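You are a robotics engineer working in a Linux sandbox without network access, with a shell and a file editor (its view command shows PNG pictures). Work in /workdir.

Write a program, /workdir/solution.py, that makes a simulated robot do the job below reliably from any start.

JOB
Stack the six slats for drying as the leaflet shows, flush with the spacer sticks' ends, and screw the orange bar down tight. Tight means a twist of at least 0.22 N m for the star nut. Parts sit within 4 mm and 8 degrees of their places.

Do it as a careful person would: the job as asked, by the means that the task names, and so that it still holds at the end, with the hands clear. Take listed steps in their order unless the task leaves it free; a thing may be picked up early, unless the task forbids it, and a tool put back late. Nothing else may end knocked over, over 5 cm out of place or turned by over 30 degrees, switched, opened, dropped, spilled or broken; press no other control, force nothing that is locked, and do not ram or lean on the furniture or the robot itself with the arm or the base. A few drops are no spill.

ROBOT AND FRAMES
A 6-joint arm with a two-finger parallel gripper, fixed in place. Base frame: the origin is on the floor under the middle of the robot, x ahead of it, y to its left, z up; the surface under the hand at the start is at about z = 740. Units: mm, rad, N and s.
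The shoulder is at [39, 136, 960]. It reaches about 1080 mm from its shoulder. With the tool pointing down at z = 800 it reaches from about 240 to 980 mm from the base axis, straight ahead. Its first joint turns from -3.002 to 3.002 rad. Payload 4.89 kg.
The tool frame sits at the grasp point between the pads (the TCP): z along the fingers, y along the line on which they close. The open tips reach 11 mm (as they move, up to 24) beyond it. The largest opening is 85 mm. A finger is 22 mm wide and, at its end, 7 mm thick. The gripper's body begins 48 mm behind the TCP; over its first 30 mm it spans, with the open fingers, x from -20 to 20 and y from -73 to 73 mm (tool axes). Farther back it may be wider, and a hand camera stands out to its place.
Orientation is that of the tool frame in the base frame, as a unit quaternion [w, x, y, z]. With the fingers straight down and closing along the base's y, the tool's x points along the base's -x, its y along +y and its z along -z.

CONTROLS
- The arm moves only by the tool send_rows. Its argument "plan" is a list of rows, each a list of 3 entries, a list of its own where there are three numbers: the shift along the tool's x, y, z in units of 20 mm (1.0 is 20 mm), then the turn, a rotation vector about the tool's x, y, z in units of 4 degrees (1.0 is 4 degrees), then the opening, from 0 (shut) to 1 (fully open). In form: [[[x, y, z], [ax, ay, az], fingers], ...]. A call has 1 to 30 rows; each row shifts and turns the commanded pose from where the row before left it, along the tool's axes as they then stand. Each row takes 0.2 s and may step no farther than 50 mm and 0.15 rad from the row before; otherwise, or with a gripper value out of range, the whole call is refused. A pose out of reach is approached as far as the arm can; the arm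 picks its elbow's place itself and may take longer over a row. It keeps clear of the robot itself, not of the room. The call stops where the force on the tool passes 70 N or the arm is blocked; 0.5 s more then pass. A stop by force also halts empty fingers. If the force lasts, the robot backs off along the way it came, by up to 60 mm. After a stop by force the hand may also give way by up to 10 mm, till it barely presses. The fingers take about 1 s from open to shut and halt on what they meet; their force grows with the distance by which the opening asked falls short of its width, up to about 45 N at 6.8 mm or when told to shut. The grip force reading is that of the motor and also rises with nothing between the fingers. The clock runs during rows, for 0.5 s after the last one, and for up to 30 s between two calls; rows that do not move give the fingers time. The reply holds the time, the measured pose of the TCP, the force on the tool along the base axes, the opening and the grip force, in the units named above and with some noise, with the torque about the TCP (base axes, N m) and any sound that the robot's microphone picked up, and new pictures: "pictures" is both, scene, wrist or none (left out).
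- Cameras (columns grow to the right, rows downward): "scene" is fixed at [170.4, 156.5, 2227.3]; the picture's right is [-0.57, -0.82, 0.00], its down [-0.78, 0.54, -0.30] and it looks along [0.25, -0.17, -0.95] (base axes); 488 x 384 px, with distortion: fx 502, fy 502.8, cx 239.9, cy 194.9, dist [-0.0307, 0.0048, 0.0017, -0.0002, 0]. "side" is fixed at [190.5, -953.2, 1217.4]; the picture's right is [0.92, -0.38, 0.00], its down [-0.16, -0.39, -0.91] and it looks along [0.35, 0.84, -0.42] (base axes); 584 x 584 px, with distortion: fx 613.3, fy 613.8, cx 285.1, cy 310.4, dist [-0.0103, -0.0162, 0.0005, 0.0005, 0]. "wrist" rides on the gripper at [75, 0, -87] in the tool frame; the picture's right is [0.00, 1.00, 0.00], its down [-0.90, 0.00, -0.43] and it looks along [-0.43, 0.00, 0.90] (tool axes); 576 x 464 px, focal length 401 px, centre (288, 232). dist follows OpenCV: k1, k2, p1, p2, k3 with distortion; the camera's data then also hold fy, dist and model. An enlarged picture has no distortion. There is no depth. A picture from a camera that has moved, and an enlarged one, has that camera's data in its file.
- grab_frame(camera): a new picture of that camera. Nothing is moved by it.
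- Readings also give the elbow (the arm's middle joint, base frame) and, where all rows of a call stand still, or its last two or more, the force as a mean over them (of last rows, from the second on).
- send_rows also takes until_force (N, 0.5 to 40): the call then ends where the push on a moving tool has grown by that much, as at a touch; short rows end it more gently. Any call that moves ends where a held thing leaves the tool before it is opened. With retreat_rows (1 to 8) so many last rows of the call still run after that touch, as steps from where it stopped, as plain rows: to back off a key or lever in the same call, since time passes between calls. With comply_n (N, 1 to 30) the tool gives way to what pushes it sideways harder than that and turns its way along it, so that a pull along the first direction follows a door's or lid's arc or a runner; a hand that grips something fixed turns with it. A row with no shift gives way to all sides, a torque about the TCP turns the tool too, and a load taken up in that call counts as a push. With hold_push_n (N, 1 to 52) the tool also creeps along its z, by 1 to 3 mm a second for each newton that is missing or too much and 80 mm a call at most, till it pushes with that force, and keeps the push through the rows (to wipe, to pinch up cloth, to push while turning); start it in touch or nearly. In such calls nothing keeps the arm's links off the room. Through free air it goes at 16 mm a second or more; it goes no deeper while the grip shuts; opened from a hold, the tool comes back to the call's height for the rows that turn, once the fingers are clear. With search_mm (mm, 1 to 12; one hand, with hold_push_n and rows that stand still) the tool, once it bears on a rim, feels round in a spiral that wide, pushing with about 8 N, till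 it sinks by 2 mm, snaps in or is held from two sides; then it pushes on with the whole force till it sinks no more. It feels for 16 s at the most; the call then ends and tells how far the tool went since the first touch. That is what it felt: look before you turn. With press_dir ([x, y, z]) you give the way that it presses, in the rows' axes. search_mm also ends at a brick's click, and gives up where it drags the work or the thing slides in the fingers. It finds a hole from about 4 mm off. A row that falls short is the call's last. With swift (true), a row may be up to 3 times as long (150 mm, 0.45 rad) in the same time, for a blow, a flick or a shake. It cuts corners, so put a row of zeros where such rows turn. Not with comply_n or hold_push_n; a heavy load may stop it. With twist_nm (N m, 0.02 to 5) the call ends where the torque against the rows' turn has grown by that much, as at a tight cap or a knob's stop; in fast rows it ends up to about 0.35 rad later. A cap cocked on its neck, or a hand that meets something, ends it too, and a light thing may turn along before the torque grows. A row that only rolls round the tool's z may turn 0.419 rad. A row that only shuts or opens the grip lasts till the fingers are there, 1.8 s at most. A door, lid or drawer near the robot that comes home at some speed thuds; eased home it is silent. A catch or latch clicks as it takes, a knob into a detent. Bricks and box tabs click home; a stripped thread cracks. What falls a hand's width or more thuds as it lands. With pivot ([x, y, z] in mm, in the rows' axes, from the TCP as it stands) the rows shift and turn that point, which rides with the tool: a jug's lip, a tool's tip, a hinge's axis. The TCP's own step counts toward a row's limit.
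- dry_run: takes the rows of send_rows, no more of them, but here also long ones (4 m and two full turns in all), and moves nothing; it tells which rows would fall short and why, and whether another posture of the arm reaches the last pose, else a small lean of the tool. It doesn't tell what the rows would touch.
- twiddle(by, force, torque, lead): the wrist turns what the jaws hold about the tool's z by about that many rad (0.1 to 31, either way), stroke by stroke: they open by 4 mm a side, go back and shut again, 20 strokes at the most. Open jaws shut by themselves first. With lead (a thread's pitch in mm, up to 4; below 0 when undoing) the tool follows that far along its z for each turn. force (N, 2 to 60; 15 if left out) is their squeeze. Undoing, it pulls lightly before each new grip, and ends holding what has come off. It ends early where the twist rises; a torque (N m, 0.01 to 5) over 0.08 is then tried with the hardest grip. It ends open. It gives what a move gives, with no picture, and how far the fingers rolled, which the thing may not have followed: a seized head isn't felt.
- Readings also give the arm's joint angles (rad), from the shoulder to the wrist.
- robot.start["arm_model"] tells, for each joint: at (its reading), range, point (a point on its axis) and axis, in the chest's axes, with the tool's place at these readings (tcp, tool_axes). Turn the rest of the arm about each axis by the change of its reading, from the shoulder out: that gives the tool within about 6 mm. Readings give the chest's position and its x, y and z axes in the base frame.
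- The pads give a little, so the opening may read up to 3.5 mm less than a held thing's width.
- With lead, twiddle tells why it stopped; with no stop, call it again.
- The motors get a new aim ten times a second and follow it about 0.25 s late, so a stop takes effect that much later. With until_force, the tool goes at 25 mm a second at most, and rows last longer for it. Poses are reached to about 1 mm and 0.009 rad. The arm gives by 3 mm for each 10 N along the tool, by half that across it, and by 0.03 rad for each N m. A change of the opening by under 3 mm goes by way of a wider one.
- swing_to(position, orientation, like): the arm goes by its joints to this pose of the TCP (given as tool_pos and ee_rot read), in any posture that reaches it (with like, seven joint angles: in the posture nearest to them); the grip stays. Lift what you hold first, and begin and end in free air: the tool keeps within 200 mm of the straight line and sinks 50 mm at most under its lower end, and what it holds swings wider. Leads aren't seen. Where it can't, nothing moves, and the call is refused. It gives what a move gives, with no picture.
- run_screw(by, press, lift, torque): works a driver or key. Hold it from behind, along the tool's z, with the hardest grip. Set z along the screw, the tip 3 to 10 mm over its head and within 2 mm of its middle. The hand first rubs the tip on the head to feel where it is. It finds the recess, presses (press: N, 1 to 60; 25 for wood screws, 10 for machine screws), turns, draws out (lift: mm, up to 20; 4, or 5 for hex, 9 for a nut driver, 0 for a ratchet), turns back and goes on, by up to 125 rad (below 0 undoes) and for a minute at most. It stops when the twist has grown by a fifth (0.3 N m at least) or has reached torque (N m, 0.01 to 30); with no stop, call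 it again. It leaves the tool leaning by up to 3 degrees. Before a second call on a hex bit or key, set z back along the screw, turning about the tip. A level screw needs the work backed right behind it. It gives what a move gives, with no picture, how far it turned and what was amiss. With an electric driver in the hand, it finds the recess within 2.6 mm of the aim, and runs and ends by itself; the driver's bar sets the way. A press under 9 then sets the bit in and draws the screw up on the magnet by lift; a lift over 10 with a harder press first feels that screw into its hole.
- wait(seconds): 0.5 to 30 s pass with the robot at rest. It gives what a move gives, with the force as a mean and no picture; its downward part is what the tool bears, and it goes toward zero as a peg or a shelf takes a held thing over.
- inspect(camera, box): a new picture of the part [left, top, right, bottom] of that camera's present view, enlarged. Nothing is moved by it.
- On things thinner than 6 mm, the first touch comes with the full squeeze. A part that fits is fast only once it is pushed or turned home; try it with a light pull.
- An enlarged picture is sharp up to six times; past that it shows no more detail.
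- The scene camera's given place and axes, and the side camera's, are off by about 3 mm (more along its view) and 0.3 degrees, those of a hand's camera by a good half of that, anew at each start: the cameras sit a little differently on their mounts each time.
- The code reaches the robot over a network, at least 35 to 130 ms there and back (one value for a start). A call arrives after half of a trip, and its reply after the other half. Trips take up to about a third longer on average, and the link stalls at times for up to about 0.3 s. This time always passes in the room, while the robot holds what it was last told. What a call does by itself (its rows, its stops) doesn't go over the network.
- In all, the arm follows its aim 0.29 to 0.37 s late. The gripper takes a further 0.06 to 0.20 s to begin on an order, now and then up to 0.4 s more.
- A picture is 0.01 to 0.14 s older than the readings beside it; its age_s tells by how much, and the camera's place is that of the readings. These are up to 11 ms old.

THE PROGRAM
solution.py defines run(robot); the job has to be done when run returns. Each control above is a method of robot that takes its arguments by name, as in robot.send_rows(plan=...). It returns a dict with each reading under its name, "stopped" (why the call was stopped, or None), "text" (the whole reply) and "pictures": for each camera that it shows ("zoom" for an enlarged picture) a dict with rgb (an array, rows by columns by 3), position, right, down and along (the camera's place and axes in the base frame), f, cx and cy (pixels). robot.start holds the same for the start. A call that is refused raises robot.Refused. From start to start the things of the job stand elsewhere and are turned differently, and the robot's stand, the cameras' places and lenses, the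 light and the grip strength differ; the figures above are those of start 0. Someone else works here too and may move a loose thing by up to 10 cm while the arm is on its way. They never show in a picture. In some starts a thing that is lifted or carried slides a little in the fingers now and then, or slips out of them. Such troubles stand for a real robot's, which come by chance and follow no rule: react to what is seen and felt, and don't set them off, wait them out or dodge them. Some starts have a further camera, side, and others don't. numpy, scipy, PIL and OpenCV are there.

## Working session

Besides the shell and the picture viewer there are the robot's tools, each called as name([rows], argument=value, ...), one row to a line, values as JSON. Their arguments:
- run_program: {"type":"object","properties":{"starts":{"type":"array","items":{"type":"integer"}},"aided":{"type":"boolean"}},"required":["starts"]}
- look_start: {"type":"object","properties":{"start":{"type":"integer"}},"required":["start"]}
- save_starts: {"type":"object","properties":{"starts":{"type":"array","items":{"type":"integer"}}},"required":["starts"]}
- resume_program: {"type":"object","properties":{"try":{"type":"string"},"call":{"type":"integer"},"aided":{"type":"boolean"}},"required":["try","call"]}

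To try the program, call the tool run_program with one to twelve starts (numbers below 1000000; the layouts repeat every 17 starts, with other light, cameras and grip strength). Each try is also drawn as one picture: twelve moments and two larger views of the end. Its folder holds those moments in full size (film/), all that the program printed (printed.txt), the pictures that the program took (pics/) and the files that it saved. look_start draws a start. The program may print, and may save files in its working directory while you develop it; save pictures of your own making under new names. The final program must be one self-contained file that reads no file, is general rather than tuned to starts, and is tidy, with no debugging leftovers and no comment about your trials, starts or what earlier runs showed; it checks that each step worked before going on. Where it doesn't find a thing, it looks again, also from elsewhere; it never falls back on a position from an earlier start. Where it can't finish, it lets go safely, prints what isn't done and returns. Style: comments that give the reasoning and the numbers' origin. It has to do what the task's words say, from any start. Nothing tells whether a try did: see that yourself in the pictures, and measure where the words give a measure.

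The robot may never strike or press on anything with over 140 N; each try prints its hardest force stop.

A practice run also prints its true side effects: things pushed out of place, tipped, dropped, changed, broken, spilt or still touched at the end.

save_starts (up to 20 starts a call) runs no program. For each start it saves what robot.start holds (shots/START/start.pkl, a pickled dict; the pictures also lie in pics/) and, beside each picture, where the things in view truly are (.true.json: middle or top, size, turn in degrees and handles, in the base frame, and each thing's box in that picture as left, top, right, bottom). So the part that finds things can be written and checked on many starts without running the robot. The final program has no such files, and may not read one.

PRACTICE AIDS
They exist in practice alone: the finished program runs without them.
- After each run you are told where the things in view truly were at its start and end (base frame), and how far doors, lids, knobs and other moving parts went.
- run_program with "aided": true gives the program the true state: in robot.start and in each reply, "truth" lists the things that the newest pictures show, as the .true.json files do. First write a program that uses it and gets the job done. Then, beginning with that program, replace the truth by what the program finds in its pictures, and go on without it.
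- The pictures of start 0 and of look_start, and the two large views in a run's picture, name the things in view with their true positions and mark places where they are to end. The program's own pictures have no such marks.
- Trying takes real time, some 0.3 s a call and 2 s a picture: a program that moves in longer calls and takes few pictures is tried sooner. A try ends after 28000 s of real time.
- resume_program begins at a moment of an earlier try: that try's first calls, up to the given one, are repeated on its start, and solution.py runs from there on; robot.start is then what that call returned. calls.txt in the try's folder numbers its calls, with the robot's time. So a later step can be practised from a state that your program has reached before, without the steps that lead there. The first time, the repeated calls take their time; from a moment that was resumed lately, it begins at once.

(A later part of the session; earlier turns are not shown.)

```bash
cd /workdir; mkdir -p src; cat > src/a_geom.py <<'E'
"""Stack six slats on the drying jig with spacer sticks, and clamp them under the press bar.

The leaflet's order is kept: two slats, two sticks, two slats, two sticks, two slats, the bar, the
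two star nuts. Every step is look, grasp, look at the part in the hand, set down by touch, look
again. A part that was moved, has slid or has fallen is found anew and the step is repeated.

All planning is done in the bench frame, which is taken from the bolted-down jig: the origin is
midway between its rods, x runs along the rods' line away from its end wall, y away from the
robot, and z is the robot's own. A pose is a 4 x 4 matrix. Units: mm, rad, N and N m.
"""
import itertools

import cv2
import numpy as np
from scipy.spatial.transform import Rotation

# Heights, from the task's bench height and the jig's and parts' measured sizes.
BENCH = 740.0
BEARER_TOP = BENCH + 24.0
END_WALL_TOP = BENCH + 89.0
ROD_TOP = BENCH + 123.0
ROD_X = 85.0                    # the rods stand 170 mm apart, like the bar's holes
COURSE = 29.0                   # a slat of 15 mm and a stick of 14 mm
SLAT_Y = 40.0                   # flush: half a stick (65) less half a slat (25)
CARRY_Z = ROD_TOP + 47.0        # the TCP is up to 32 mm over a held part's foot: 15 mm to spare

# The bench top around the jig. Its left and back edges are the room's walls; past its right
# limit lies the next workplace's cardboard, which is not ours.
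BENCH_X = (-485.0, 680.0)
BENCH_Y = (-275.0, 470.0)


# ---------------------------------------------------------------------------------- geometry

def shift(x=0.0, y=0.0, z=0.0):
    pose = np.eye(4)
    pose[:3, 3] = x, y, z
    return pose


def turn(x=0.0, y=0.0, z=0.0):
    pose = np.eye(4)
    pose[:3, :3] = Rotation.from_rotvec([x, y, z]).as_matrix()
    return pose


def flat(x, y, z, yaw=0.0):
    return shift(x, y, z) @ turn(z=yaw)


def twist(six):
    """The pose that shifts by the first three numbers and turns by the last three."""
    return shift(*six[:3]) @ turn(*six[3:])


def inverse(pose):
    result = np.eye(4)
    result[:3, :3] = pose[:3, :3].T
    result[:3, 3] = -pose[:3, :3].T @ pose[:3, 3]
    return result


def apply(pose, points):
    return np.asarray(points, float) @ pose[:3, :3].T + pose[:3, 3]


def rotvec(pose):
    return Rotation.from_matrix(pose[:3, :3]).as_rotvec()


def heading(pose):
    return np.arctan2(pose[1, 0], pose[0, 0])


def tilt(pose):
    return np.arccos(min(1.0, abs(pose[2, 2])))


def wrap(angle, period=2 * np.pi):
    return (angle + period / 2) % period - period / 2


def apart(a, b):
    """The level distance between two poses."""
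    return np.linalg.norm(a[:2, 3] - b[:2, 3])


def ramp(values, zero, one):
    return np.clip((values - zero) / (one - zero), 0.0, 1.0)


# Fingers down, with the hand camera behind them and looking along the frame's +x.
DOWN = turn(y=np.pi)


class Box:
    """A solid block, used both as an obstacle and as something that hides the view."""

    def __init__(self, xs, ys, zs, pose=np.eye(4)):
        limits = np.sort(np.array([xs, ys, zs], float))
        self.half = (limits[:, 1] - limits[:, 0]) / 2
        self.pose = pose @ shift(*limits.mean(axis=1))

    def at(self, pose):
        return Box(*np.outer(self.half, [-1, 1]), pose @ self.pose)

    def distance(self, points):
        over = np.abs(apply(inverse(self.pose), points)) - self.half
        return np.linalg.norm(np.maximum(over, 0), axis=-1) + np.minimum(over.max(axis=-1), 0)

    def hides(self, eye, points):
        """Whether the lines of sight enter the block before their last 2 mm."""
        local = inverse(self.pose)
        start = apply(local, eye)
        ray = apply(local, points) - start + 1e-9
        a, b = (-self.half - start) / ray, (self.half - start) / ray
        enter, leave = np.minimum(a, b).max(axis=-1), np.maximum(a, b).min(axis=-1)
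        return (enter < leave) & (leave > 0) & (enter < 1 - 2 / np.linalg.norm(ray, axis=-1))

    def surface(self, spacing):
        axes = [np.linspace(-h, h, int(np.ceil(2 * h / spacing)) + 1) for h in self.half]
        grid = np.stack(np.meshgrid(*axes), axis=-1).reshape(-1, 3)
        return apply(self.pose, grid[(np.abs(grid) > self.half - 1e-6).any(axis=1)])


def rectangle(x0, x1, y0, y1):
    return np.array([[x0, y0], [x1, y0], [x1, y1], [x0, y1]], float)


def circle(x, y, radius, count=20):
    angle = np.arange(count) * 2 * np.pi / count
    return np.column_stack([x + radius * np.cos(angle), y + radius * np.sin(angle)])


def rim(outline, z, facing, spacing=4.0):
    """Samples of a prism's upper (facing 1) or lower (-1) rim; the outline runs anticlockwise.

    A sample holds the point, the edge's direction and the normals of its two faces.
    """
    samples = []
    for a, b in zip(outline, np.roll(outline, -1, axis=0)):
        length = np.linalg.norm(b - a)
        dx, dy = (b - a) / length
        count = max(1, int(length / spacing))
        for k in (np.arange(count) + 0.5) / count:
            samples.append([[*(a + k * (b - a)), z], [dx, dy, 0], [0, 0, facing], [dy, -dx, 0]])
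    return np.array(samples, float)


def prism(outline, z0, z1, spacing=4.0):
    return np.concatenate([rim(outline, z1, 1, spacing), rim(outline, z0, -1, spacing)])


class Kind:
    """A kind of loose part. Its frame is in the middle of its foot, with x along its length."""

    def __init__(self, name, outline, height, grip, blocks, holes=(), bore=0.0, foot=0.0, ways=2):
        self.name, self.outline, self.height, self.grip = name, outline, height, grip
        self.period = 2 * np.pi / ways
        self.radius = np.linalg.norm(outline, axis=1).max()
        self.boxes = [Box(xs, ys, (0, height)) for xs, ys in blocks]
        self.points = np.concatenate([box.surface(12.0) for box in self.boxes])
        self.edges = prism(outline, foot, height, 3.0)
        self.holes = np.concatenate([np.zeros((0, 4, 3))] + [
            rim(circle(x, 0, bore / 2)[::-1], height, 1) for x in holes])


def star_outline():
    """Six lobes, 38 mm over the tips and 33 mm over two pairs of them."""
    angle = np.arange(72) * np.pi / 36
    radius = 15.4 + 3.5 * (0.5 + 0.5 * np.cos(6 * angle)) ** 1.3
    return np.column_stack([radius * np.cos(angle), radius * np.sin(angle)])


BAR_HALF = np.array([[72, -65], [98, -65], [98, 65], [72, 65], [72, 13], [-72, 13]], float)
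SLAT = Kind("slat", rectangle(-120, 120, -25, 25), 15.0, 50.0, [((-120, 120), (-25, 25))])
STICK = Kind("spacer stick", rectangle(-65, 65, -11, 11), 14.0, 22.0, [((-65, 65), (-11, 11))],
             holes=[0], bore=9.5)
BAR = Kind("press bar", np.concatenate([BAR_HALF, -BAR_HALF]), 12.0, 26.0,
           [((-72, 72), (-13, 13)), ((72, 98), (-65, 65)), ((-98, -72), (-65, 65))],
           holes=[-ROD_X, ROD_X], bore=9.5)
NUT = Kind("star nut", star_outline(), 22.0, 33.0, [((-17.5, 17.5), (-16.5, 16.5))],
           holes=[0], bore=8.0, foot=8.0, ways=6)
KINDS = (SLAT, BAR, STICK, NUT)

PLATE = Box((-135, 135), (-78, 78), (BENCH, BENCH + 4))
END_WALL = Box((-127, -123.2), (-65, 65), (BENCH, END_WALL_TOP))
BEARERS = [Box((x - 11, x + 11), (-65, 65), (BENCH, BEARER_TOP)) for x in (-ROD_X, ROD_X)]
RODS = [Box((x - 4, x + 4), (-4, 4), (BENCH, ROD_TOP)) for x in (-ROD_X, ROD_X)]
JIG_SOLIDS = [END_WALL] + BEARERS + RODS
JIG_EDGES = np.concatenate(
    [rim(rectangle(-135, 135, -78, 78), BENCH + 4, 1),
     rim(rectangle(-127, -123.2, -65, 65), END_WALL_TOP, 1)]
    + [rim(rectangle(x - 11, x + 11, -65, 65), BEARER_TOP, 1) for x in (-ROD_X, ROD_X)])
ROOM_WALLS = [Box((BENCH_X[0] - 200, BENCH_X[0]), (-1200, 700), (0, 2500)),
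              Box((-700, 1500), (BENCH_Y[1], BENCH_Y[1] + 200), (0, 2500))]


def tip_reach(width):
    """How far the fingertips stand beyond the TCP; they swing forward as they close."""
    return np.interp(width, [0, 22, 33, 40, 50, 62, 85], [24.2, 24.3, 23.6, 22.7, 21.2, 18.5, 11.1])


def finger_boxes(width):
    """Pad, its back, knuckle and links of both fingers, in the tool frame."""
    h, tip = width / 2, tip_reach(width)
    outer = np.interp(width, [30, 60, 85], [65, 68, 73.5])
    boxes = []
    for s in (-1, 1):
        boxes += [Box((-11, 11), (s * h, s * (h + 7)), (tip - 38, tip)),
                  Box((-8, 8), (s * (h + 7), s * (h + 13)), (tip - 40, tip - 5)),
                  Box((-19.5, 19.5), (s * (h - 1), s * (h + 15)), (-50, tip - 38)),
                  Box((-14, 14), (s * (h + 15), s * (h + 31)), (-50, tip - 40)),
                  Box((-20, 20), (0, s * outer), (-92, -48))]
    return boxes


# The gripper's round body, the block on its back, and the camera with its bracket.
HAND_BODY = [Box((-38, 38), (-38, 38), (-200, -78)), Box((-56, -38), (-15, 15), (-130, -78)),
             Box((38, 102), (-15, 15), (-130, -80))]
E
cat > src/b_vision.py <<'E'


# ------------------------------------------------------------------------------------ vision

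class View:
    """A picture, with its camera's pose in the frame that is worked in."""

    def __init__(self, picture, frame=np.eye(4), mount=np.eye(4), grey=0.0, fingers=()):
        self.picture, self.fingers = picture, list(fingers)
        camera = shift(*picture["position"])
        axes = np.column_stack([picture[name] for name in ("right", "down", "along")])
        camera[:3, :3] = Rotation.from_matrix(axes).as_matrix()
        self.camera = inverse(frame) @ camera @ mount
        self.rgb = cv2.GaussianBlur(picture["rgb"].astype(np.float32), (0, 0), 0.6)
        # Logarithms of colour ratios do not change with shade; the 6 tames the grain in the dark.
        log = np.log(cv2.GaussianBlur(self.rgb, (0, 0), 0.7) + 6)
        self.light = log.mean(axis=2)
        self.warm = log[..., 0] - log[..., 2] - np.float32(grey)
        self.blue = log[..., 2] - log[..., 1]
        self.maps = {}

    def project(self, points, camera=None):
        p = self.picture
        local = apply(inverse(self.camera if camera is None else camera), points)
        depth = np.maximum(local[..., 2], 1.0)
        x, y = local[..., 0] / depth, local[..., 1] / depth
        if p.get("dist") is not None:
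            k1, k2, p1, p2, k3 = p["dist"]
            r = np.minimum(x * x + y * y, 2.0)
            s = 1 + k1 * r + k2 * r ** 2 + k3 * r ** 3
            x, y = (x * s + 2 * p1 * x * y + p2 * (r + 2 * x * x),
                    y * s + 2 * p2 * x * y + p1 * (r + 2 * y * y))
        return np.stack([x * p["f"] + p["cx"], y * p.get("fy", p["f"]) + p["cy"]], axis=-1) - 0.5

    def sees(self, points, solids=()):
        pixel = self.project(points)
        seen = ((pixel > 2) & (pixel < np.array(self.light.shape[::-1]) - 3)).all(axis=-1)
        for box in [*self.fingers, *solids]:
            seen[seen] = ~box.hides(self.camera[:3, 3], points[seen])
        return seen

    def colour_map(self, kind):
        """How much each pixel looks like that kind of part (None: the jig), from 0 to 1.

        Against the grey bench, log(red / blue) is 0.25 to 0.47 on the slats, about 0.62 on the
        sticks, 1.25 on the bar and 0 on the black nuts; log(blue / green) is 0.4 on the jig.
        """
        if kind not in self.maps:
            if kind is None:
                likeness = ramp(self.blue - min(np.median(self.blue), 0.1), 0.12, 0.3)
            elif kind is SLAT:
                likeness = ramp(self.warm, 0.1, 0.26) * ramp(self.warm, 0.62, 0.52)
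            elif kind is STICK:
                likeness = ramp(self.warm, 0.25, 0.55) * ramp(self.warm, 1.0, 0.85)
                likeness *= ramp(self.darkness(), 0.1, 0.35)
            elif kind is BAR:
                likeness = ramp(self.warm, 0.65, 0.95)
            else:
                likeness = ramp(np.abs(self.warm), 0.35, 0.2) * ramp(self.darkness(), 0.2, 0.6)
            self.maps[kind] = likeness.astype(np.float32)
        return self.maps[kind]

    def darkness(self):
        """How much darker a pixel is than the bench and slats around it, some 30 mm across."""
        sigma = 30 * self.picture["f"] / max(self.camera[2, 3] - BENCH, 150) / 4
        weight = ((self.warm > -0.25) & (self.warm < 0.5)).astype(np.float32) + 1e-4
        total, count = (cv2.GaussianBlur(cv2.resize(image, None, fx=0.25, fy=0.25,
                                                    interpolation=cv2.INTER_AREA), (0, 0), sigma)
                        for image in (np.exp(self.light) * weight, weight))
        return cv2.resize(np.log(total / count), self.light.shape[::-1]) - self.light


def sample(image, pixel):
    """The image's values at an array of pixels with two leading axes."""
    return cv2.remap(image, pixel.astype(np.float32), None, cv2.INTER_LINEAR,
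                     borderMode=cv2.BORDER_REPLICATE)


def find_edges(view, edges, pose, reach, colour=None, solids=()):
    """Looks across a model's visible edges, up to reach pixels to each side, for the picture's.

    With a colour map only the silhouette is sought, where that colour ends: this is coarse, but
    shadows cannot mislead it. Without, any step in colour counts. Returns the model's points,
    the edges' normals and the pixels found, and which of these are clear steps.
    """
    points = apply(pose, edges[:, 0])
    along, level, side = (edges[:, k] @ pose[:3, :3].T for k in (1, 2, 3))
    sight = view.camera[:3, 3] - points
    front = [(normal * sight).sum(axis=1) > 0 for normal in (level, side)]
    use = front[0] ^ front[1] if colour is not None else front[0] | front[1]
    use[use] = view.sees(points[use], solids)
    if not use.any():
        return np.zeros((0, 3)), np.zeros((0, 2)), np.zeros((0, 2)), np.zeros(0, bool)
    pixel = view.project(points[use])
    tangent = view.project(points[use] + along[use] / 2) - pixel
    tangent /= np.linalg.norm(tangent, axis=1, keepdims=True) + 1e-9
    normal = tangent[:, ::-1] * [1, -1]
    outward = view.project(points[use] + (level[use] + side[use]) / 2) - pixel
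    normal *= np.sign((normal * outward).sum(axis=1, keepdims=True))
    steps = np.arange(-reach - 1, reach + 1.1, 0.5)
    lines = pixel[:, None] + steps[:, None] * normal[:, None]
    image = view.rgb if colour is None else colour
    profile = sum(sample(image, lines + k * tangent[:, None]) for k in (-1, 0, 1)) / 3
    slope = profile[:, :-2] - profile[:, 2:]
    if colour is None:
        strength = np.linalg.norm(slope, axis=2) / (profile.mean(axis=(1, 2))[:, None] + 15)
    else:
        strength = slope
    middle = strength[:, 1:-1]
    peaks = middle * ((middle >= strength[:, :-2]) & (middle >= strength[:, 2:]))
    best = (peaks * np.exp(-0.5 * (steps[2:-2] / reach) ** 2)).argmax(axis=1)
    rows = np.arange(len(best))
    before, peak, after = (strength[rows, best + k] for k in range(3))
    between = np.clip((after - before) / (2 * (2 * peak - before - after) + 1e-9), -1, 1)
    found = pixel + (steps[2:-2][best] + between / 2)[:, None] * normal
    return edges[use, 0], normal, found, peaks[rows, best] > (0.04 if colour is None else 0.08)


def solve(misses, start, sigma, scale):
    """Robust least squares. The numbers are held near 0 by their sigma; a miss of more than
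    scale pixels counts for little."""
    values, sigma = np.array(start, float), np.asarray(sigma, float)
    base = misses(values)
    slopes = np.column_stack([(misses(values + step) - base) / 1e-4
                              for step in np.eye(len(values)) * 1e-4])
    change = np.zeros(len(values))
    for _ in range(6):
        weight = 1 / (1 + ((base + slopes @ change) / scale) ** 2) ** 2
        weighted = slopes.T * weight
        change = -np.linalg.solve(weighted @ slopes + np.diag(sigma ** -2),
                                  weighted @ base + values / sigma ** 2)
    return values + change


# How far a part may be from its expected pose: along its x, y and z, and about them.
LYING = (20, 20, 0.02, 1e-4, 1e-4, 0.3)
LOOSE = (20, 20, 5, 0.1, 0.1, 0.3)


class Part:
    """A part as it was last seen. Support is the share of its visible edges that the pictures
    bear out, and seen is how many edge samples that rests on."""

    def __init__(self, kind, pose, support=1.0, seen=0):
        self.kind, self.pose, self.support, self.seen = kind, pose, support, seen

    def boxes(self):
        return [box.at(self.pose) for box in self.kind.boxes]


def fit_part(views, kind, pose, sigma=LYING, coarse=(8, 5, 3), fine=(2, 1.5), solids=()):
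    """Moves a part's model onto its edges in the views: first its silhouette, then all edges."""
    values = np.zeros(6)
    every_edge = np.concatenate([kind.edges, kind.holes])
    for stage, reach in enumerate([*coarse, *fine]):
        rough = stage < len(coarse)
        found = [find_edges(view, kind.edges if rough else every_edge, pose @ twist(values), reach,
                            view.colour_map(kind) if rough else None, solids) for view in views]

        def misses(trial):
            return np.concatenate([
                ((view.project(apply(pose @ twist(trial), points)) - pixel) * normal).sum(1)[clear]
                for view, (points, normal, pixel, clear) in zip(views, found)])

        values = solve(misses, values, sigma, reach * 0.6)
    seen = sum(len(clear) for *_, clear in found)
    return Part(kind, pose @ twist(values), (np.abs(misses(values)) < 1).sum() / max(seen, 1), seen)


def top_view(views, maps, xs, ys, z, solids=()):
    """The views' maps laid on a level grid: 1 where they show the colour, -1 where they do not,
    and 0 where nothing is seen. Steep lines of sight count most, as they show no side faces."""
    grid = np.stack([*np.meshgrid(xs, ys), np.full((len(ys), len(xs)), z)], axis=-1)
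    total, weights = np.zeros((2, len(ys), len(xs)))
    for view, image in zip(views, maps):
        sight = view.camera[:3, 3] - grid
        weight = view.sees(grid, solids) * (sight[..., 2] / np.linalg.norm(sight, axis=-1)) ** 6
        total += weight * (2 * sample(image, view.project(grid)) - 1)
        weights += weight
    return (total / (weights + 1e-6)).astype(np.float32)


def match_outline(evidence, outline, cell, period, count, least):
    """Places where the outline is filled with the colour and a 6 mm band round it is not.
    Yields (column, row, yaw, score), best first; a perfect match scores 1."""
    radius = np.linalg.norm(outline, axis=1).max()
    half = int((radius + 10) / cell)
    best, best_yaw = np.full(evidence.shape, -1.0), np.zeros(evidence.shape)

    def filled(shape, yaw, centre):
        corners = apply(turn(z=yaw), np.pad(outline, ((0, 0), (0, 1))))[:, :2] / cell + centre
        return cv2.fillPoly(np.zeros(shape, np.uint8), [np.int32(corners * 16)], 1, shift=4)

    for yaw in np.linspace(0, period, int(period * radius / 7) + 3, endpoint=False):
        inside = filled((2 * half + 1,) * 2, yaw, half)
        gap = cv2.distanceTransform(1 - inside, cv2.DIST_L2, 3) * cell
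        band = (gap > 2) & (gap < 8.1)
        kernel = 0.6 * inside / inside.sum() - 0.4 * band / band.sum()
        score = cv2.filter2D(evidence, -1, np.float32(kernel), borderType=cv2.BORDER_CONSTANT)
        best_yaw[score > best] = yaw
        best = np.maximum(best, score)
    for _ in range(count):
        row, column = np.unravel_index(best.argmax(), best.shape)
        if best[row, column] < least:
            return
        yield column, row, best_yaw[row, column], best[row, column]
        taken = filled(best.shape, best_yaw[row, column], [column, row])
        best[cv2.distanceTransform(1 - taken, cv2.DIST_L2, 3) * cell < 10] = -1


def find_parts(views, kind, xs, ys, solids, count):
    """The parts of one kind that lie on the bench within these limits."""
    cell = 3.0 if kind in (SLAT, BAR) else 2.0
    xs = np.arange(max(xs[0], BENCH_X[0]), min(xs[1], BENCH_X[1]), cell)
    ys = np.arange(max(ys[0], BENCH_Y[0]), min(ys[1], BENCH_Y[1]), cell)
    evidence = top_view(views, [view.colour_map(kind) for view in views], xs, ys,
                        BENCH + kind.height - 4, solids)
    parts = []
    for column, row, yaw, score in match_outline(evidence, kind.outline, cell, kind.period,
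                                                 count + 2, 0.35):
        part = fit_part(views, kind, flat(xs[column], ys[row], BENCH, yaw), solids=solids)
        part.score = score
        if all(apart(part.pose, other.pose) > kind.grip * 0.8 for other in parts):
            parts.append(part)
    return parts


def spot_jig(view):
    """The jig's rough frame from its blue plate, and how fully the plate is seen (0 to 1)."""
    xs, ys = np.arange(-300, 1200, 4.0), np.arange(-1200, 1200, 4.0)
    evidence = top_view([view], [view.colour_map(None)], xs, ys, BENCH + 8)
    for column, row, yaw, score in match_outline(evidence, rectangle(-135, 135, -78, 78), 4.0,
                                                 np.pi, 1, 0.0):
        frame = flat(xs[column], ys[row], 0, yaw)
        return frame if frame[:2, 1] @ frame[:2, 3] > 0 else frame @ turn(z=np.pi), score
    return None, 0.0


def fit_jig(views, frame, mount_sigma, reaches=(12, 8, 5, 3, 2, 1.5, 1.5)):
    """The jig's frame and the error in the hand camera's mounting, fitted together.

    Seen from several sides and heights the two come apart, since only the mounting's error
    turns with the hand. Returns the frame, the mounting's correction and the edges' support.
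    """
    values = np.zeros(9)
    given = [view.camera for view in views]

    def cameras(trial):
        to_jig = inverse(frame @ flat(trial[0], trial[1], 0, trial[2]))
        return [to_jig @ camera @ twist(trial[3:]) for camera in given]

    for reach in reaches:
        found = []
        for view, camera in zip(views, cameras(values)):
            view.camera = camera
            # The plate's outline against the bench is the safe guide while the fit is far off.
            rough = reach > 3
            edges = JIG_EDGES[JIG_EDGES[:, 0, 2] < BENCH + 5] if rough else JIG_EDGES
            found.append(find_edges(view, edges, np.eye(4), reach,
                                    view.colour_map(None) if rough else None, JIG_SOLIDS))

        def misses(trial):
            return np.concatenate([((view.project(points, camera) - pixel) * normal).sum(1)[clear]
                                   for view, camera, (points, normal, pixel, clear)
                                   in zip(views, cameras(trial), found)])

        values = solve(misses, values, [50, 50, 0.3, *mount_sigma], reach * 0.6)
    for view, camera in zip(views, given):
        view.camera = camera
    support = (np.abs(misses(values)) < 1).sum() / max(1, sum(len(f[3]) for f in found))
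    return frame @ flat(values[0], values[1], 0, values[2]), twist(values[3:]), support
E
cat > dev/load.py <<'E'
import glob,pickle,time,sys
np_=None
for f in sorted(glob.glob('/workdir/src/*.py')): exec(compile(open(f).read(),f,'exec'))
np.set_printoptions(suppress=True,precision=2,linewidth=200)
def toolpose(pos,q):
    T=shift(*pos); T[:3,:3]=Rotation.from_quat([*q[1:],q[0]]).as_matrix(); return T
def mkview(s,frame=np.eye(4),mount=np.eye(4),grey=0):
    T=inverse(frame)@toolpose(s['pos'],s['q'])
    return View(s['pic'],frame,mount,grey,[b.at(T) for b in finger_boxes(s['w'])])
def draw(view,items,k=2,solids=()):
    im=cv2.resize(view.picture['rgb'][:,:,::-1],None,fx=k,fy=k,interpolation=cv2.INTER_CUBIC).copy()
    for edges,pose in items:
        P,n,f,c=find_edges(view,edges,pose,1.5,None,solids)
        for p,cc in zip(view.project(apply(pose,P)),c):
            x,y=((p+.5)*k-.5).round().astype(int); im[y:y+1+(k>2),x:x+1+(k>2)]=(0,255,0) if cc else (0,0,255)
    return im
E
cat > dev/t1.py <<'E'
exec(open('/workdir/dev/load.py').read())
for i in range(17):
    t=time.time(); f,s=spot_jig(View(pickle.load(open(f'/workdir/shots/{i}/start.pkl','rb'))['pictures']['scene'])); print(i,f[:2,3],round(np.degrees(heading(f))),round(s,2),end=' | ')
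print(time.time()-t)
CAL={}
for i in (0,3,4,5,8,11,14,15):
    D=pickle.load(open(f'/workdir/runs/009_start{i}/S.pkl','rb')); S={s['tag']:s for s in D['S']}
    t=time.time()
    f0,sc=spot_jig(mkview(S['b0']))
    f1,_,su=fit_jig([mkview(S['b0'])],f0,[1e-3]*3+[1e-6]*3)
    V=[mkview(S[k]) for k in ('b0','b1','b2','b3','b4')]
    f,m,sup=fit_jig(V,f1,[1]*3+[0.002]*3)
    print(i,round(sc,2),round(su,2),f0[:2,3],f1[:2,3],f[:2,3],round(np.degrees(heading(f)),2),m[:3,3],np.degrees(rotvec(m)),round(sup,2),round(time.time()-t,1))
    CAL[i]=f,m
    if i==4: cv2.imwrite('/workdir/dev/a.png',np.hstack([draw(mkview(S[k],f,m),[(JIG_EDGES,np.eye(4))],2,JIG_SOLIDS)[:760,100:1050] for k in ('b1','b3')]))
pickle.dump(CAL,open('/workdir/dev/cal.pkl','wb'))
E
python3 dev/t1.py
```

```text
0 [596. -36.] -95 0.14 | 1 [376. 612.] -45 0.63 | 2 [ 676. -236.] -135 0.75 | 3 [556. 508.] -45 0.75 | 4 [560. 440.] -45 0.65 | 5 [588. 400.] -45 0.68 | 6 [592. 404.] -45 0.71 | 7 [584. 396.] -48 0.62 | 8 [548. 360.] -45 0.66 | 9 [656. -60.] -90 0.62 | 10 [592. 548.] -45 0.62 | 11 [560. 444.] -45 0.7 | 12 [592. 480.] -45 0.72 | 13 [548. 432.] -45 0.66 | 14 [624. 432.] -45 0.68 | 15 [ 400. -520.] -135 0.67 | 16 [552. 504.] -45 0.7 | 0.6087162494659424
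0 0.69 0.5 [600. -12.] [600.53 -19.32] [600.21 -20.93] -90.1 [-1.3 -0.1  0.8] [0.08 0.   0.16] 0.4 0.8
3 0.65 0.72 [552. 508.] [554.4  503.16] [554.97 505.16] -44.99 [-0.56  2.32 -2.25] [0.02 0.11 0.02] 0.9 0.8
4 0.69 0.95 [548. 432.] [553.37 432.28] [555.01 434.95] -44.88 [1.27 2.39 0.91] [-0.06 -0.07  0.04] 0.89 0.8
5 0.7 0.67 [584. 400.] [587.75 399.14] [590.11 399.13] -45.01 [-0.51  1.6  -2.43] [-0.07 -0.06  0.02] 0.91 0.8
8 0.71 0.49 [544. 380.] [544.5  376.27] [544.78 373.91] -45.28 [-0.2   0.76 -2.4 ] [ 0.24 -0.    0.1 ] 0.42 0.8
11 0.69 0.44 [544. 448.] [544.08 444.79] [546.79 444.06] -44.97 [ 0.64  2.31 -1.83] [ 0.07  0.02 -0.01] 0.41 0.8
14 0.7 0.89 [624. 436.] [625.49 432.88] [625.64 435.19] -44.86 [1.2  2.09 0.04] [ 0.03  0.06 -0.08] 0.87 0.9
15 0.71 0.87 [ 400. -516.] [ 398.96 -516.98] [ 398.82 -519.89] -135.1 [-1.14  1.35  2.26] [ 0.02 -0.16  0.08] 0.89 0.8
```

```bash
cd /workdir && ls . src dev runs && cat src/a_geom.py
```

```text
.:
dev
pics
runs
shots
solution.py
src
start0

dev:
a.png
b.png
cal.pkl
col.py
e1.py
e2.py
e3.py
e4.py
e5.py
lib.py
load.py
m_scene0.png
m_scene1.png
m_side0.png
m_side1.png
m_wrist0.png
m_wrist1.png
mont.py
sheet.py
t1.py
top.py
tri.py

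runs:
002_start2
003_start2
004_start2
005_start2
006_start2
007_start2
008_start2
009_start0
009_start11
009_start14
009_start15
009_start3
009_start4
009_start5
009_start8

src:
a_geom.py
b_vision.py
"""Stack six slats on the drying jig with spacer sticks, and clamp them under the press bar.

The leaflet's order is kept: two slats, two sticks, two slats, two sticks, two slats, the bar, the
two star nuts. Every step is look, grasp, look at the part in the hand, set down by touch, look
again. A part that was moved, has slid or has fallen is found anew and the step is repeated.

All planning is done in the bench frame, which is taken from the bolted-down jig: the origin is
midway between its rods, x runs along the rods' line away from its end wall, y away from the
robot, and z is the robot's own. A pose is a 4 x 4 matrix. Units: mm, rad, N and N m.
"""
import itertools

import cv2
import numpy as np
from scipy.spatial.transform import Rotation

# Heights, from the task's bench height and the jig's and parts' measured sizes.
BENCH = 740.0
BEARER_TOP = BENCH + 24.0
END_WALL_TOP = BENCH + 89.0
ROD_TOP = BENCH + 123.0
ROD_X = 85.0                    # the rods stand 170 mm apart, like the bar's holes
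COURSE = 29.0                   # a slat of 15 mm and a stick of 14 mm
SLAT_Y = 40.0                   # flush: half a stick (65) less half a slat (25)
CARRY_Z = ROD_TOP + 47.0        # the TCP is up to 32 mm over a held part's foot: 15 mm to spare

# The bench top around the jig. Its left and back edges are the room's walls; past its right
# limit lies the next workplace's cardboard, which is not ours.
BENCH_X = (-485.0, 680.0)
BENCH_Y = (-275.0, 470.0)


# ---------------------------------------------------------------------------------- geometry

def shift(x=0.0, y=0.0, z=0.0):
    pose = np.eye(4)
    pose[:3, 3] = x, y, z
    return pose


def turn(x=0.0, y=0.0, z=0.0):
    pose = np.eye(4)
    pose[:3, :3] = Rotation.from_rotvec([x, y, z]).as_matrix()
    return pose


def flat(x, y, z, yaw=0.0):
    return shift(x, y, z) @ turn(z=yaw)


def twist(six):
    """The pose that shifts by the first three numbers and turns by the last three."""
    return shift(*six[:3]) @ turn(*six[3:])


def inverse(pose):
    result = np.eye(4)
    result[:3, :3] = pose[:3, :3].T
    result[:3, 3] = -pose[:3, :3].T @ pose[:3, 3]
    return result


def apply(pose, points):
    return np.asarray(points, float) @ pose[:3, :3].T + pose[:3, 3]


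def rotvec(pose):
    return Rotation.from_matrix(pose[:3, :3]).as_rotvec()


def heading(pose):
    return np.arctan2(pose[1, 0], pose[0, 0])


def tilt(pose):
    return np.arccos(min(1.0, abs(pose[2, 2])))


def wrap(angle, period=2 * np.pi):
    return (angle + period / 2) % period - period / 2


def apart(a, b):
    """The level distance between two poses."""
    return np.linalg.norm(a[:2, 3] - b[:2, 3])


def ramp(values, zero, one):
    return np.clip((values - zero) / (one - zero), 0.0, 1.0)


# Fingers down, with the hand camera behind them and looking along the frame's +x.
DOWN = turn(y=np.pi)


class Box:
    """A solid block, used both as an obstacle and as something that hides the view."""

    def __init__(self, xs, ys, zs, pose=np.eye(4)):
        limits = np.sort(np.array([xs, ys, zs], float))
        self.half = (limits[:, 1] - limits[:, 0]) / 2
        self.pose = pose @ shift(*limits.mean(axis=1))

    def at(self, pose):
        return Box(*np.outer(self.half, [-1, 1]), pose @ self.pose)

    def distance(self, points):
        over = np.abs(apply(inverse(self.pose), points)) - self.half
        return np.linalg.norm(np.maximum(over, 0), axis=-1) + np.minimum(over.max(axis=-1), 0)

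    def hides(self, eye, points):
        """Whether the lines of sight enter the block before their last 2 mm."""
        local = inverse(self.pose)
        start = apply(local, eye)
        ray = apply(local, points) - start + 1e-9
        a, b = (-self.half - start) / ray, (self.half - start) / ray
        enter, leave = np.minimum(a, b).max(axis=-1), np.maximum(a, b).min(axis=-1)
        return (enter < leave) & (leave > 0) & (enter < 1 - 2 / np.linalg.norm(ray, axis=-1))

    def surface(self, spacing):
        axes = [np.linspace(-h, h, int(np.ceil(2 * h / spacing)) + 1) for h in self.half]
        grid = np.stack(np.meshgrid(*axes), axis=-1).reshape(-1, 3)
        return apply(self.pose, grid[(np.abs(grid) > self.half - 1e-6).any(axis=1)])


def rectangle(x0, x1, y0, y1):
    return np.array([[x0, y0], [x1, y0], [x1, y1], [x0, y1]], float)


def circle(x, y, radius, count=20):
    angle = np.arange(count) * 2 * np.pi / count
    return np.column_stack([x + radius * np.cos(angle), y + radius * np.sin(angle)])


def rim(outline, z, facing, spacing=4.0):
    """Samples of a prism's upper (facing 1) or lower (-1) rim; the outline runs anticlockwise.

    A sample holds the point, the edge's direction and the normals of its two faces.
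    """
    samples = []
    for a, b in zip(outline, np.roll(outline, -1, axis=0)):
        length = np.linalg.norm(b - a)
        dx, dy = (b - a) / length
        count = max(1, int(length / spacing))
        for k in (np.arange(count) + 0.5) / count:
            samples.append([[*(a + k * (b - a)), z], [dx, dy, 0], [0, 0, facing], [dy, -dx, 0]])
    return np.array(samples, float)


def prism(outline, z0, z1, spacing=4.0):
    return np.concatenate([rim(outline, z1, 1, spacing), rim(outline, z0, -1, spacing)])


class Kind:
    """A kind of loose part. Its frame is in the middle of its foot, with x along its length."""

    def __init__(self, name, outline, height, grip, blocks, holes=(), bore=0.0, foot=0.0, ways=2):
        self.name, self.outline, self.height, self.grip = name, outline, height, grip
        self.period = 2 * np.pi / ways
        self.radius = np.linalg.norm(outline, axis=1).max()
        self.boxes = [Box(xs, ys, (0, height)) for xs, ys in blocks]
        self.points = np.concatenate([box.surface(12.0) for box in self.boxes])
        self.edges = prism(outline, foot, height, 3.0)
        self.holes = np.concatenate([np.zeros((0, 4, 3))] + [
            rim(circle(x, 0, bore / 2)[::-1], height, 1) for x in holes])


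def star_outline():
    """Six lobes, 38 mm over the tips and 33 mm over two pairs of them."""
    angle = np.arange(72) * np.pi / 36
    radius = 15.4 + 3.5 * (0.5 + 0.5 * np.cos(6 * angle)) ** 1.3
    return np.column_stack([radius * np.cos(angle), radius * np.sin(angle)])


BAR_HALF = np.array([[72, -65], [98, -65], [98, 65], [72, 65], [72, 13], [-72, 13]], float)
SLAT = Kind("slat", rectangle(-120, 120, -25, 25), 15.0, 50.0, [((-120, 120), (-25, 25))])
STICK = Kind("spacer stick", rectangle(-65, 65, -11, 11), 14.0, 22.0, [((-65, 65), (-11, 11))],
             holes=[0], bore=9.5)
BAR = Kind("press bar", np.concatenate([BAR_HALF, -BAR_HALF]), 12.0, 26.0,
           [((-72, 72), (-13, 13)), ((72, 98), (-65, 65)), ((-98, -72), (-65, 65))],
           holes=[-ROD_X, ROD_X], bore=9.5)
NUT = Kind("star nut", star_outline(), 22.0, 33.0, [((-17.5, 17.5), (-16.5, 16.5))],
           holes=[0], bore=8.0, foot=8.0, ways=6)
KINDS = (SLAT, BAR, STICK, NUT)

PLATE = Box((-135, 135), (-78, 78), (BENCH, BENCH + 4))
END_WALL = Box((-127, -123.2), (-65, 65), (BENCH, END_WALL_TOP))
BEARERS = [Box((x - 11, x + 11), (-65, 65), (BENCH, BEARER_TOP)) for x in (-ROD_X, ROD_X)]
RODS = [Box((x - 4, x + 4), (-4, 4), (BENCH, ROD_TOP)) for x in (-ROD_X, ROD_X)]
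JIG_SOLIDS = [END_WALL] + BEARERS + RODS
JIG_EDGES = np.concatenate(
    [rim(rectangle(-135, 135, -78, 78), BENCH + 4, 1),
     rim(rectangle(-127, -123.2, -65, 65), END_WALL_TOP, 1)]
    + [rim(rectangle(x - 11, x + 11, -65, 65), BEARER_TOP, 1) for x in (-ROD_X, ROD_X)])
ROOM_WALLS = [Box((BENCH_X[0] - 200, BENCH_X[0]), (-1200, 700), (0, 2500)),
              Box((-700, 1500), (BENCH_Y[1], BENCH_Y[1] + 200), (0, 2500))]


def tip_reach(width):
    """How far the fingertips stand beyond the TCP; they swing forward as they close."""
    return np.interp(width, [0, 22, 33, 40, 50, 62, 85], [24.2, 24.3, 23.6, 22.7, 21.2, 18.5, 11.1])


def finger_boxes(width):
    """Pad, its back, knuckle and links of both fingers, in the tool frame."""
    h, tip = width / 2, tip_reach(width)
    outer = np.interp(width, [30, 60, 85], [65, 68, 73.5])
    boxes = []
    for s in (-1, 1):
        boxes += [Box((-11, 11), (s * h, s * (h + 7)), (tip - 38, tip)),
                  Box((-8, 8), (s * (h + 7), s * (h + 13)), (tip - 40, tip - 5)),
                  Box((-19.5, 19.5), (s * (h - 1), s * (h + 15)), (-50, tip - 38)),
                  Box((-14, 14), (s * (h + 15), s * (h + 31)), (-50, tip - 40)),
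                  Box((-20, 20), (0, s * outer), (-92, -48))]
    return boxes


# The gripper's round body, the block on its back, and the camera with its bracket.
HAND_BODY = [Box((-38, 38), (-38, 38), (-200, -78)), Box((-56, -38), (-15, 15), (-130, -78)),
             Box((38, 102), (-15, 15), (-130, -80))]
```

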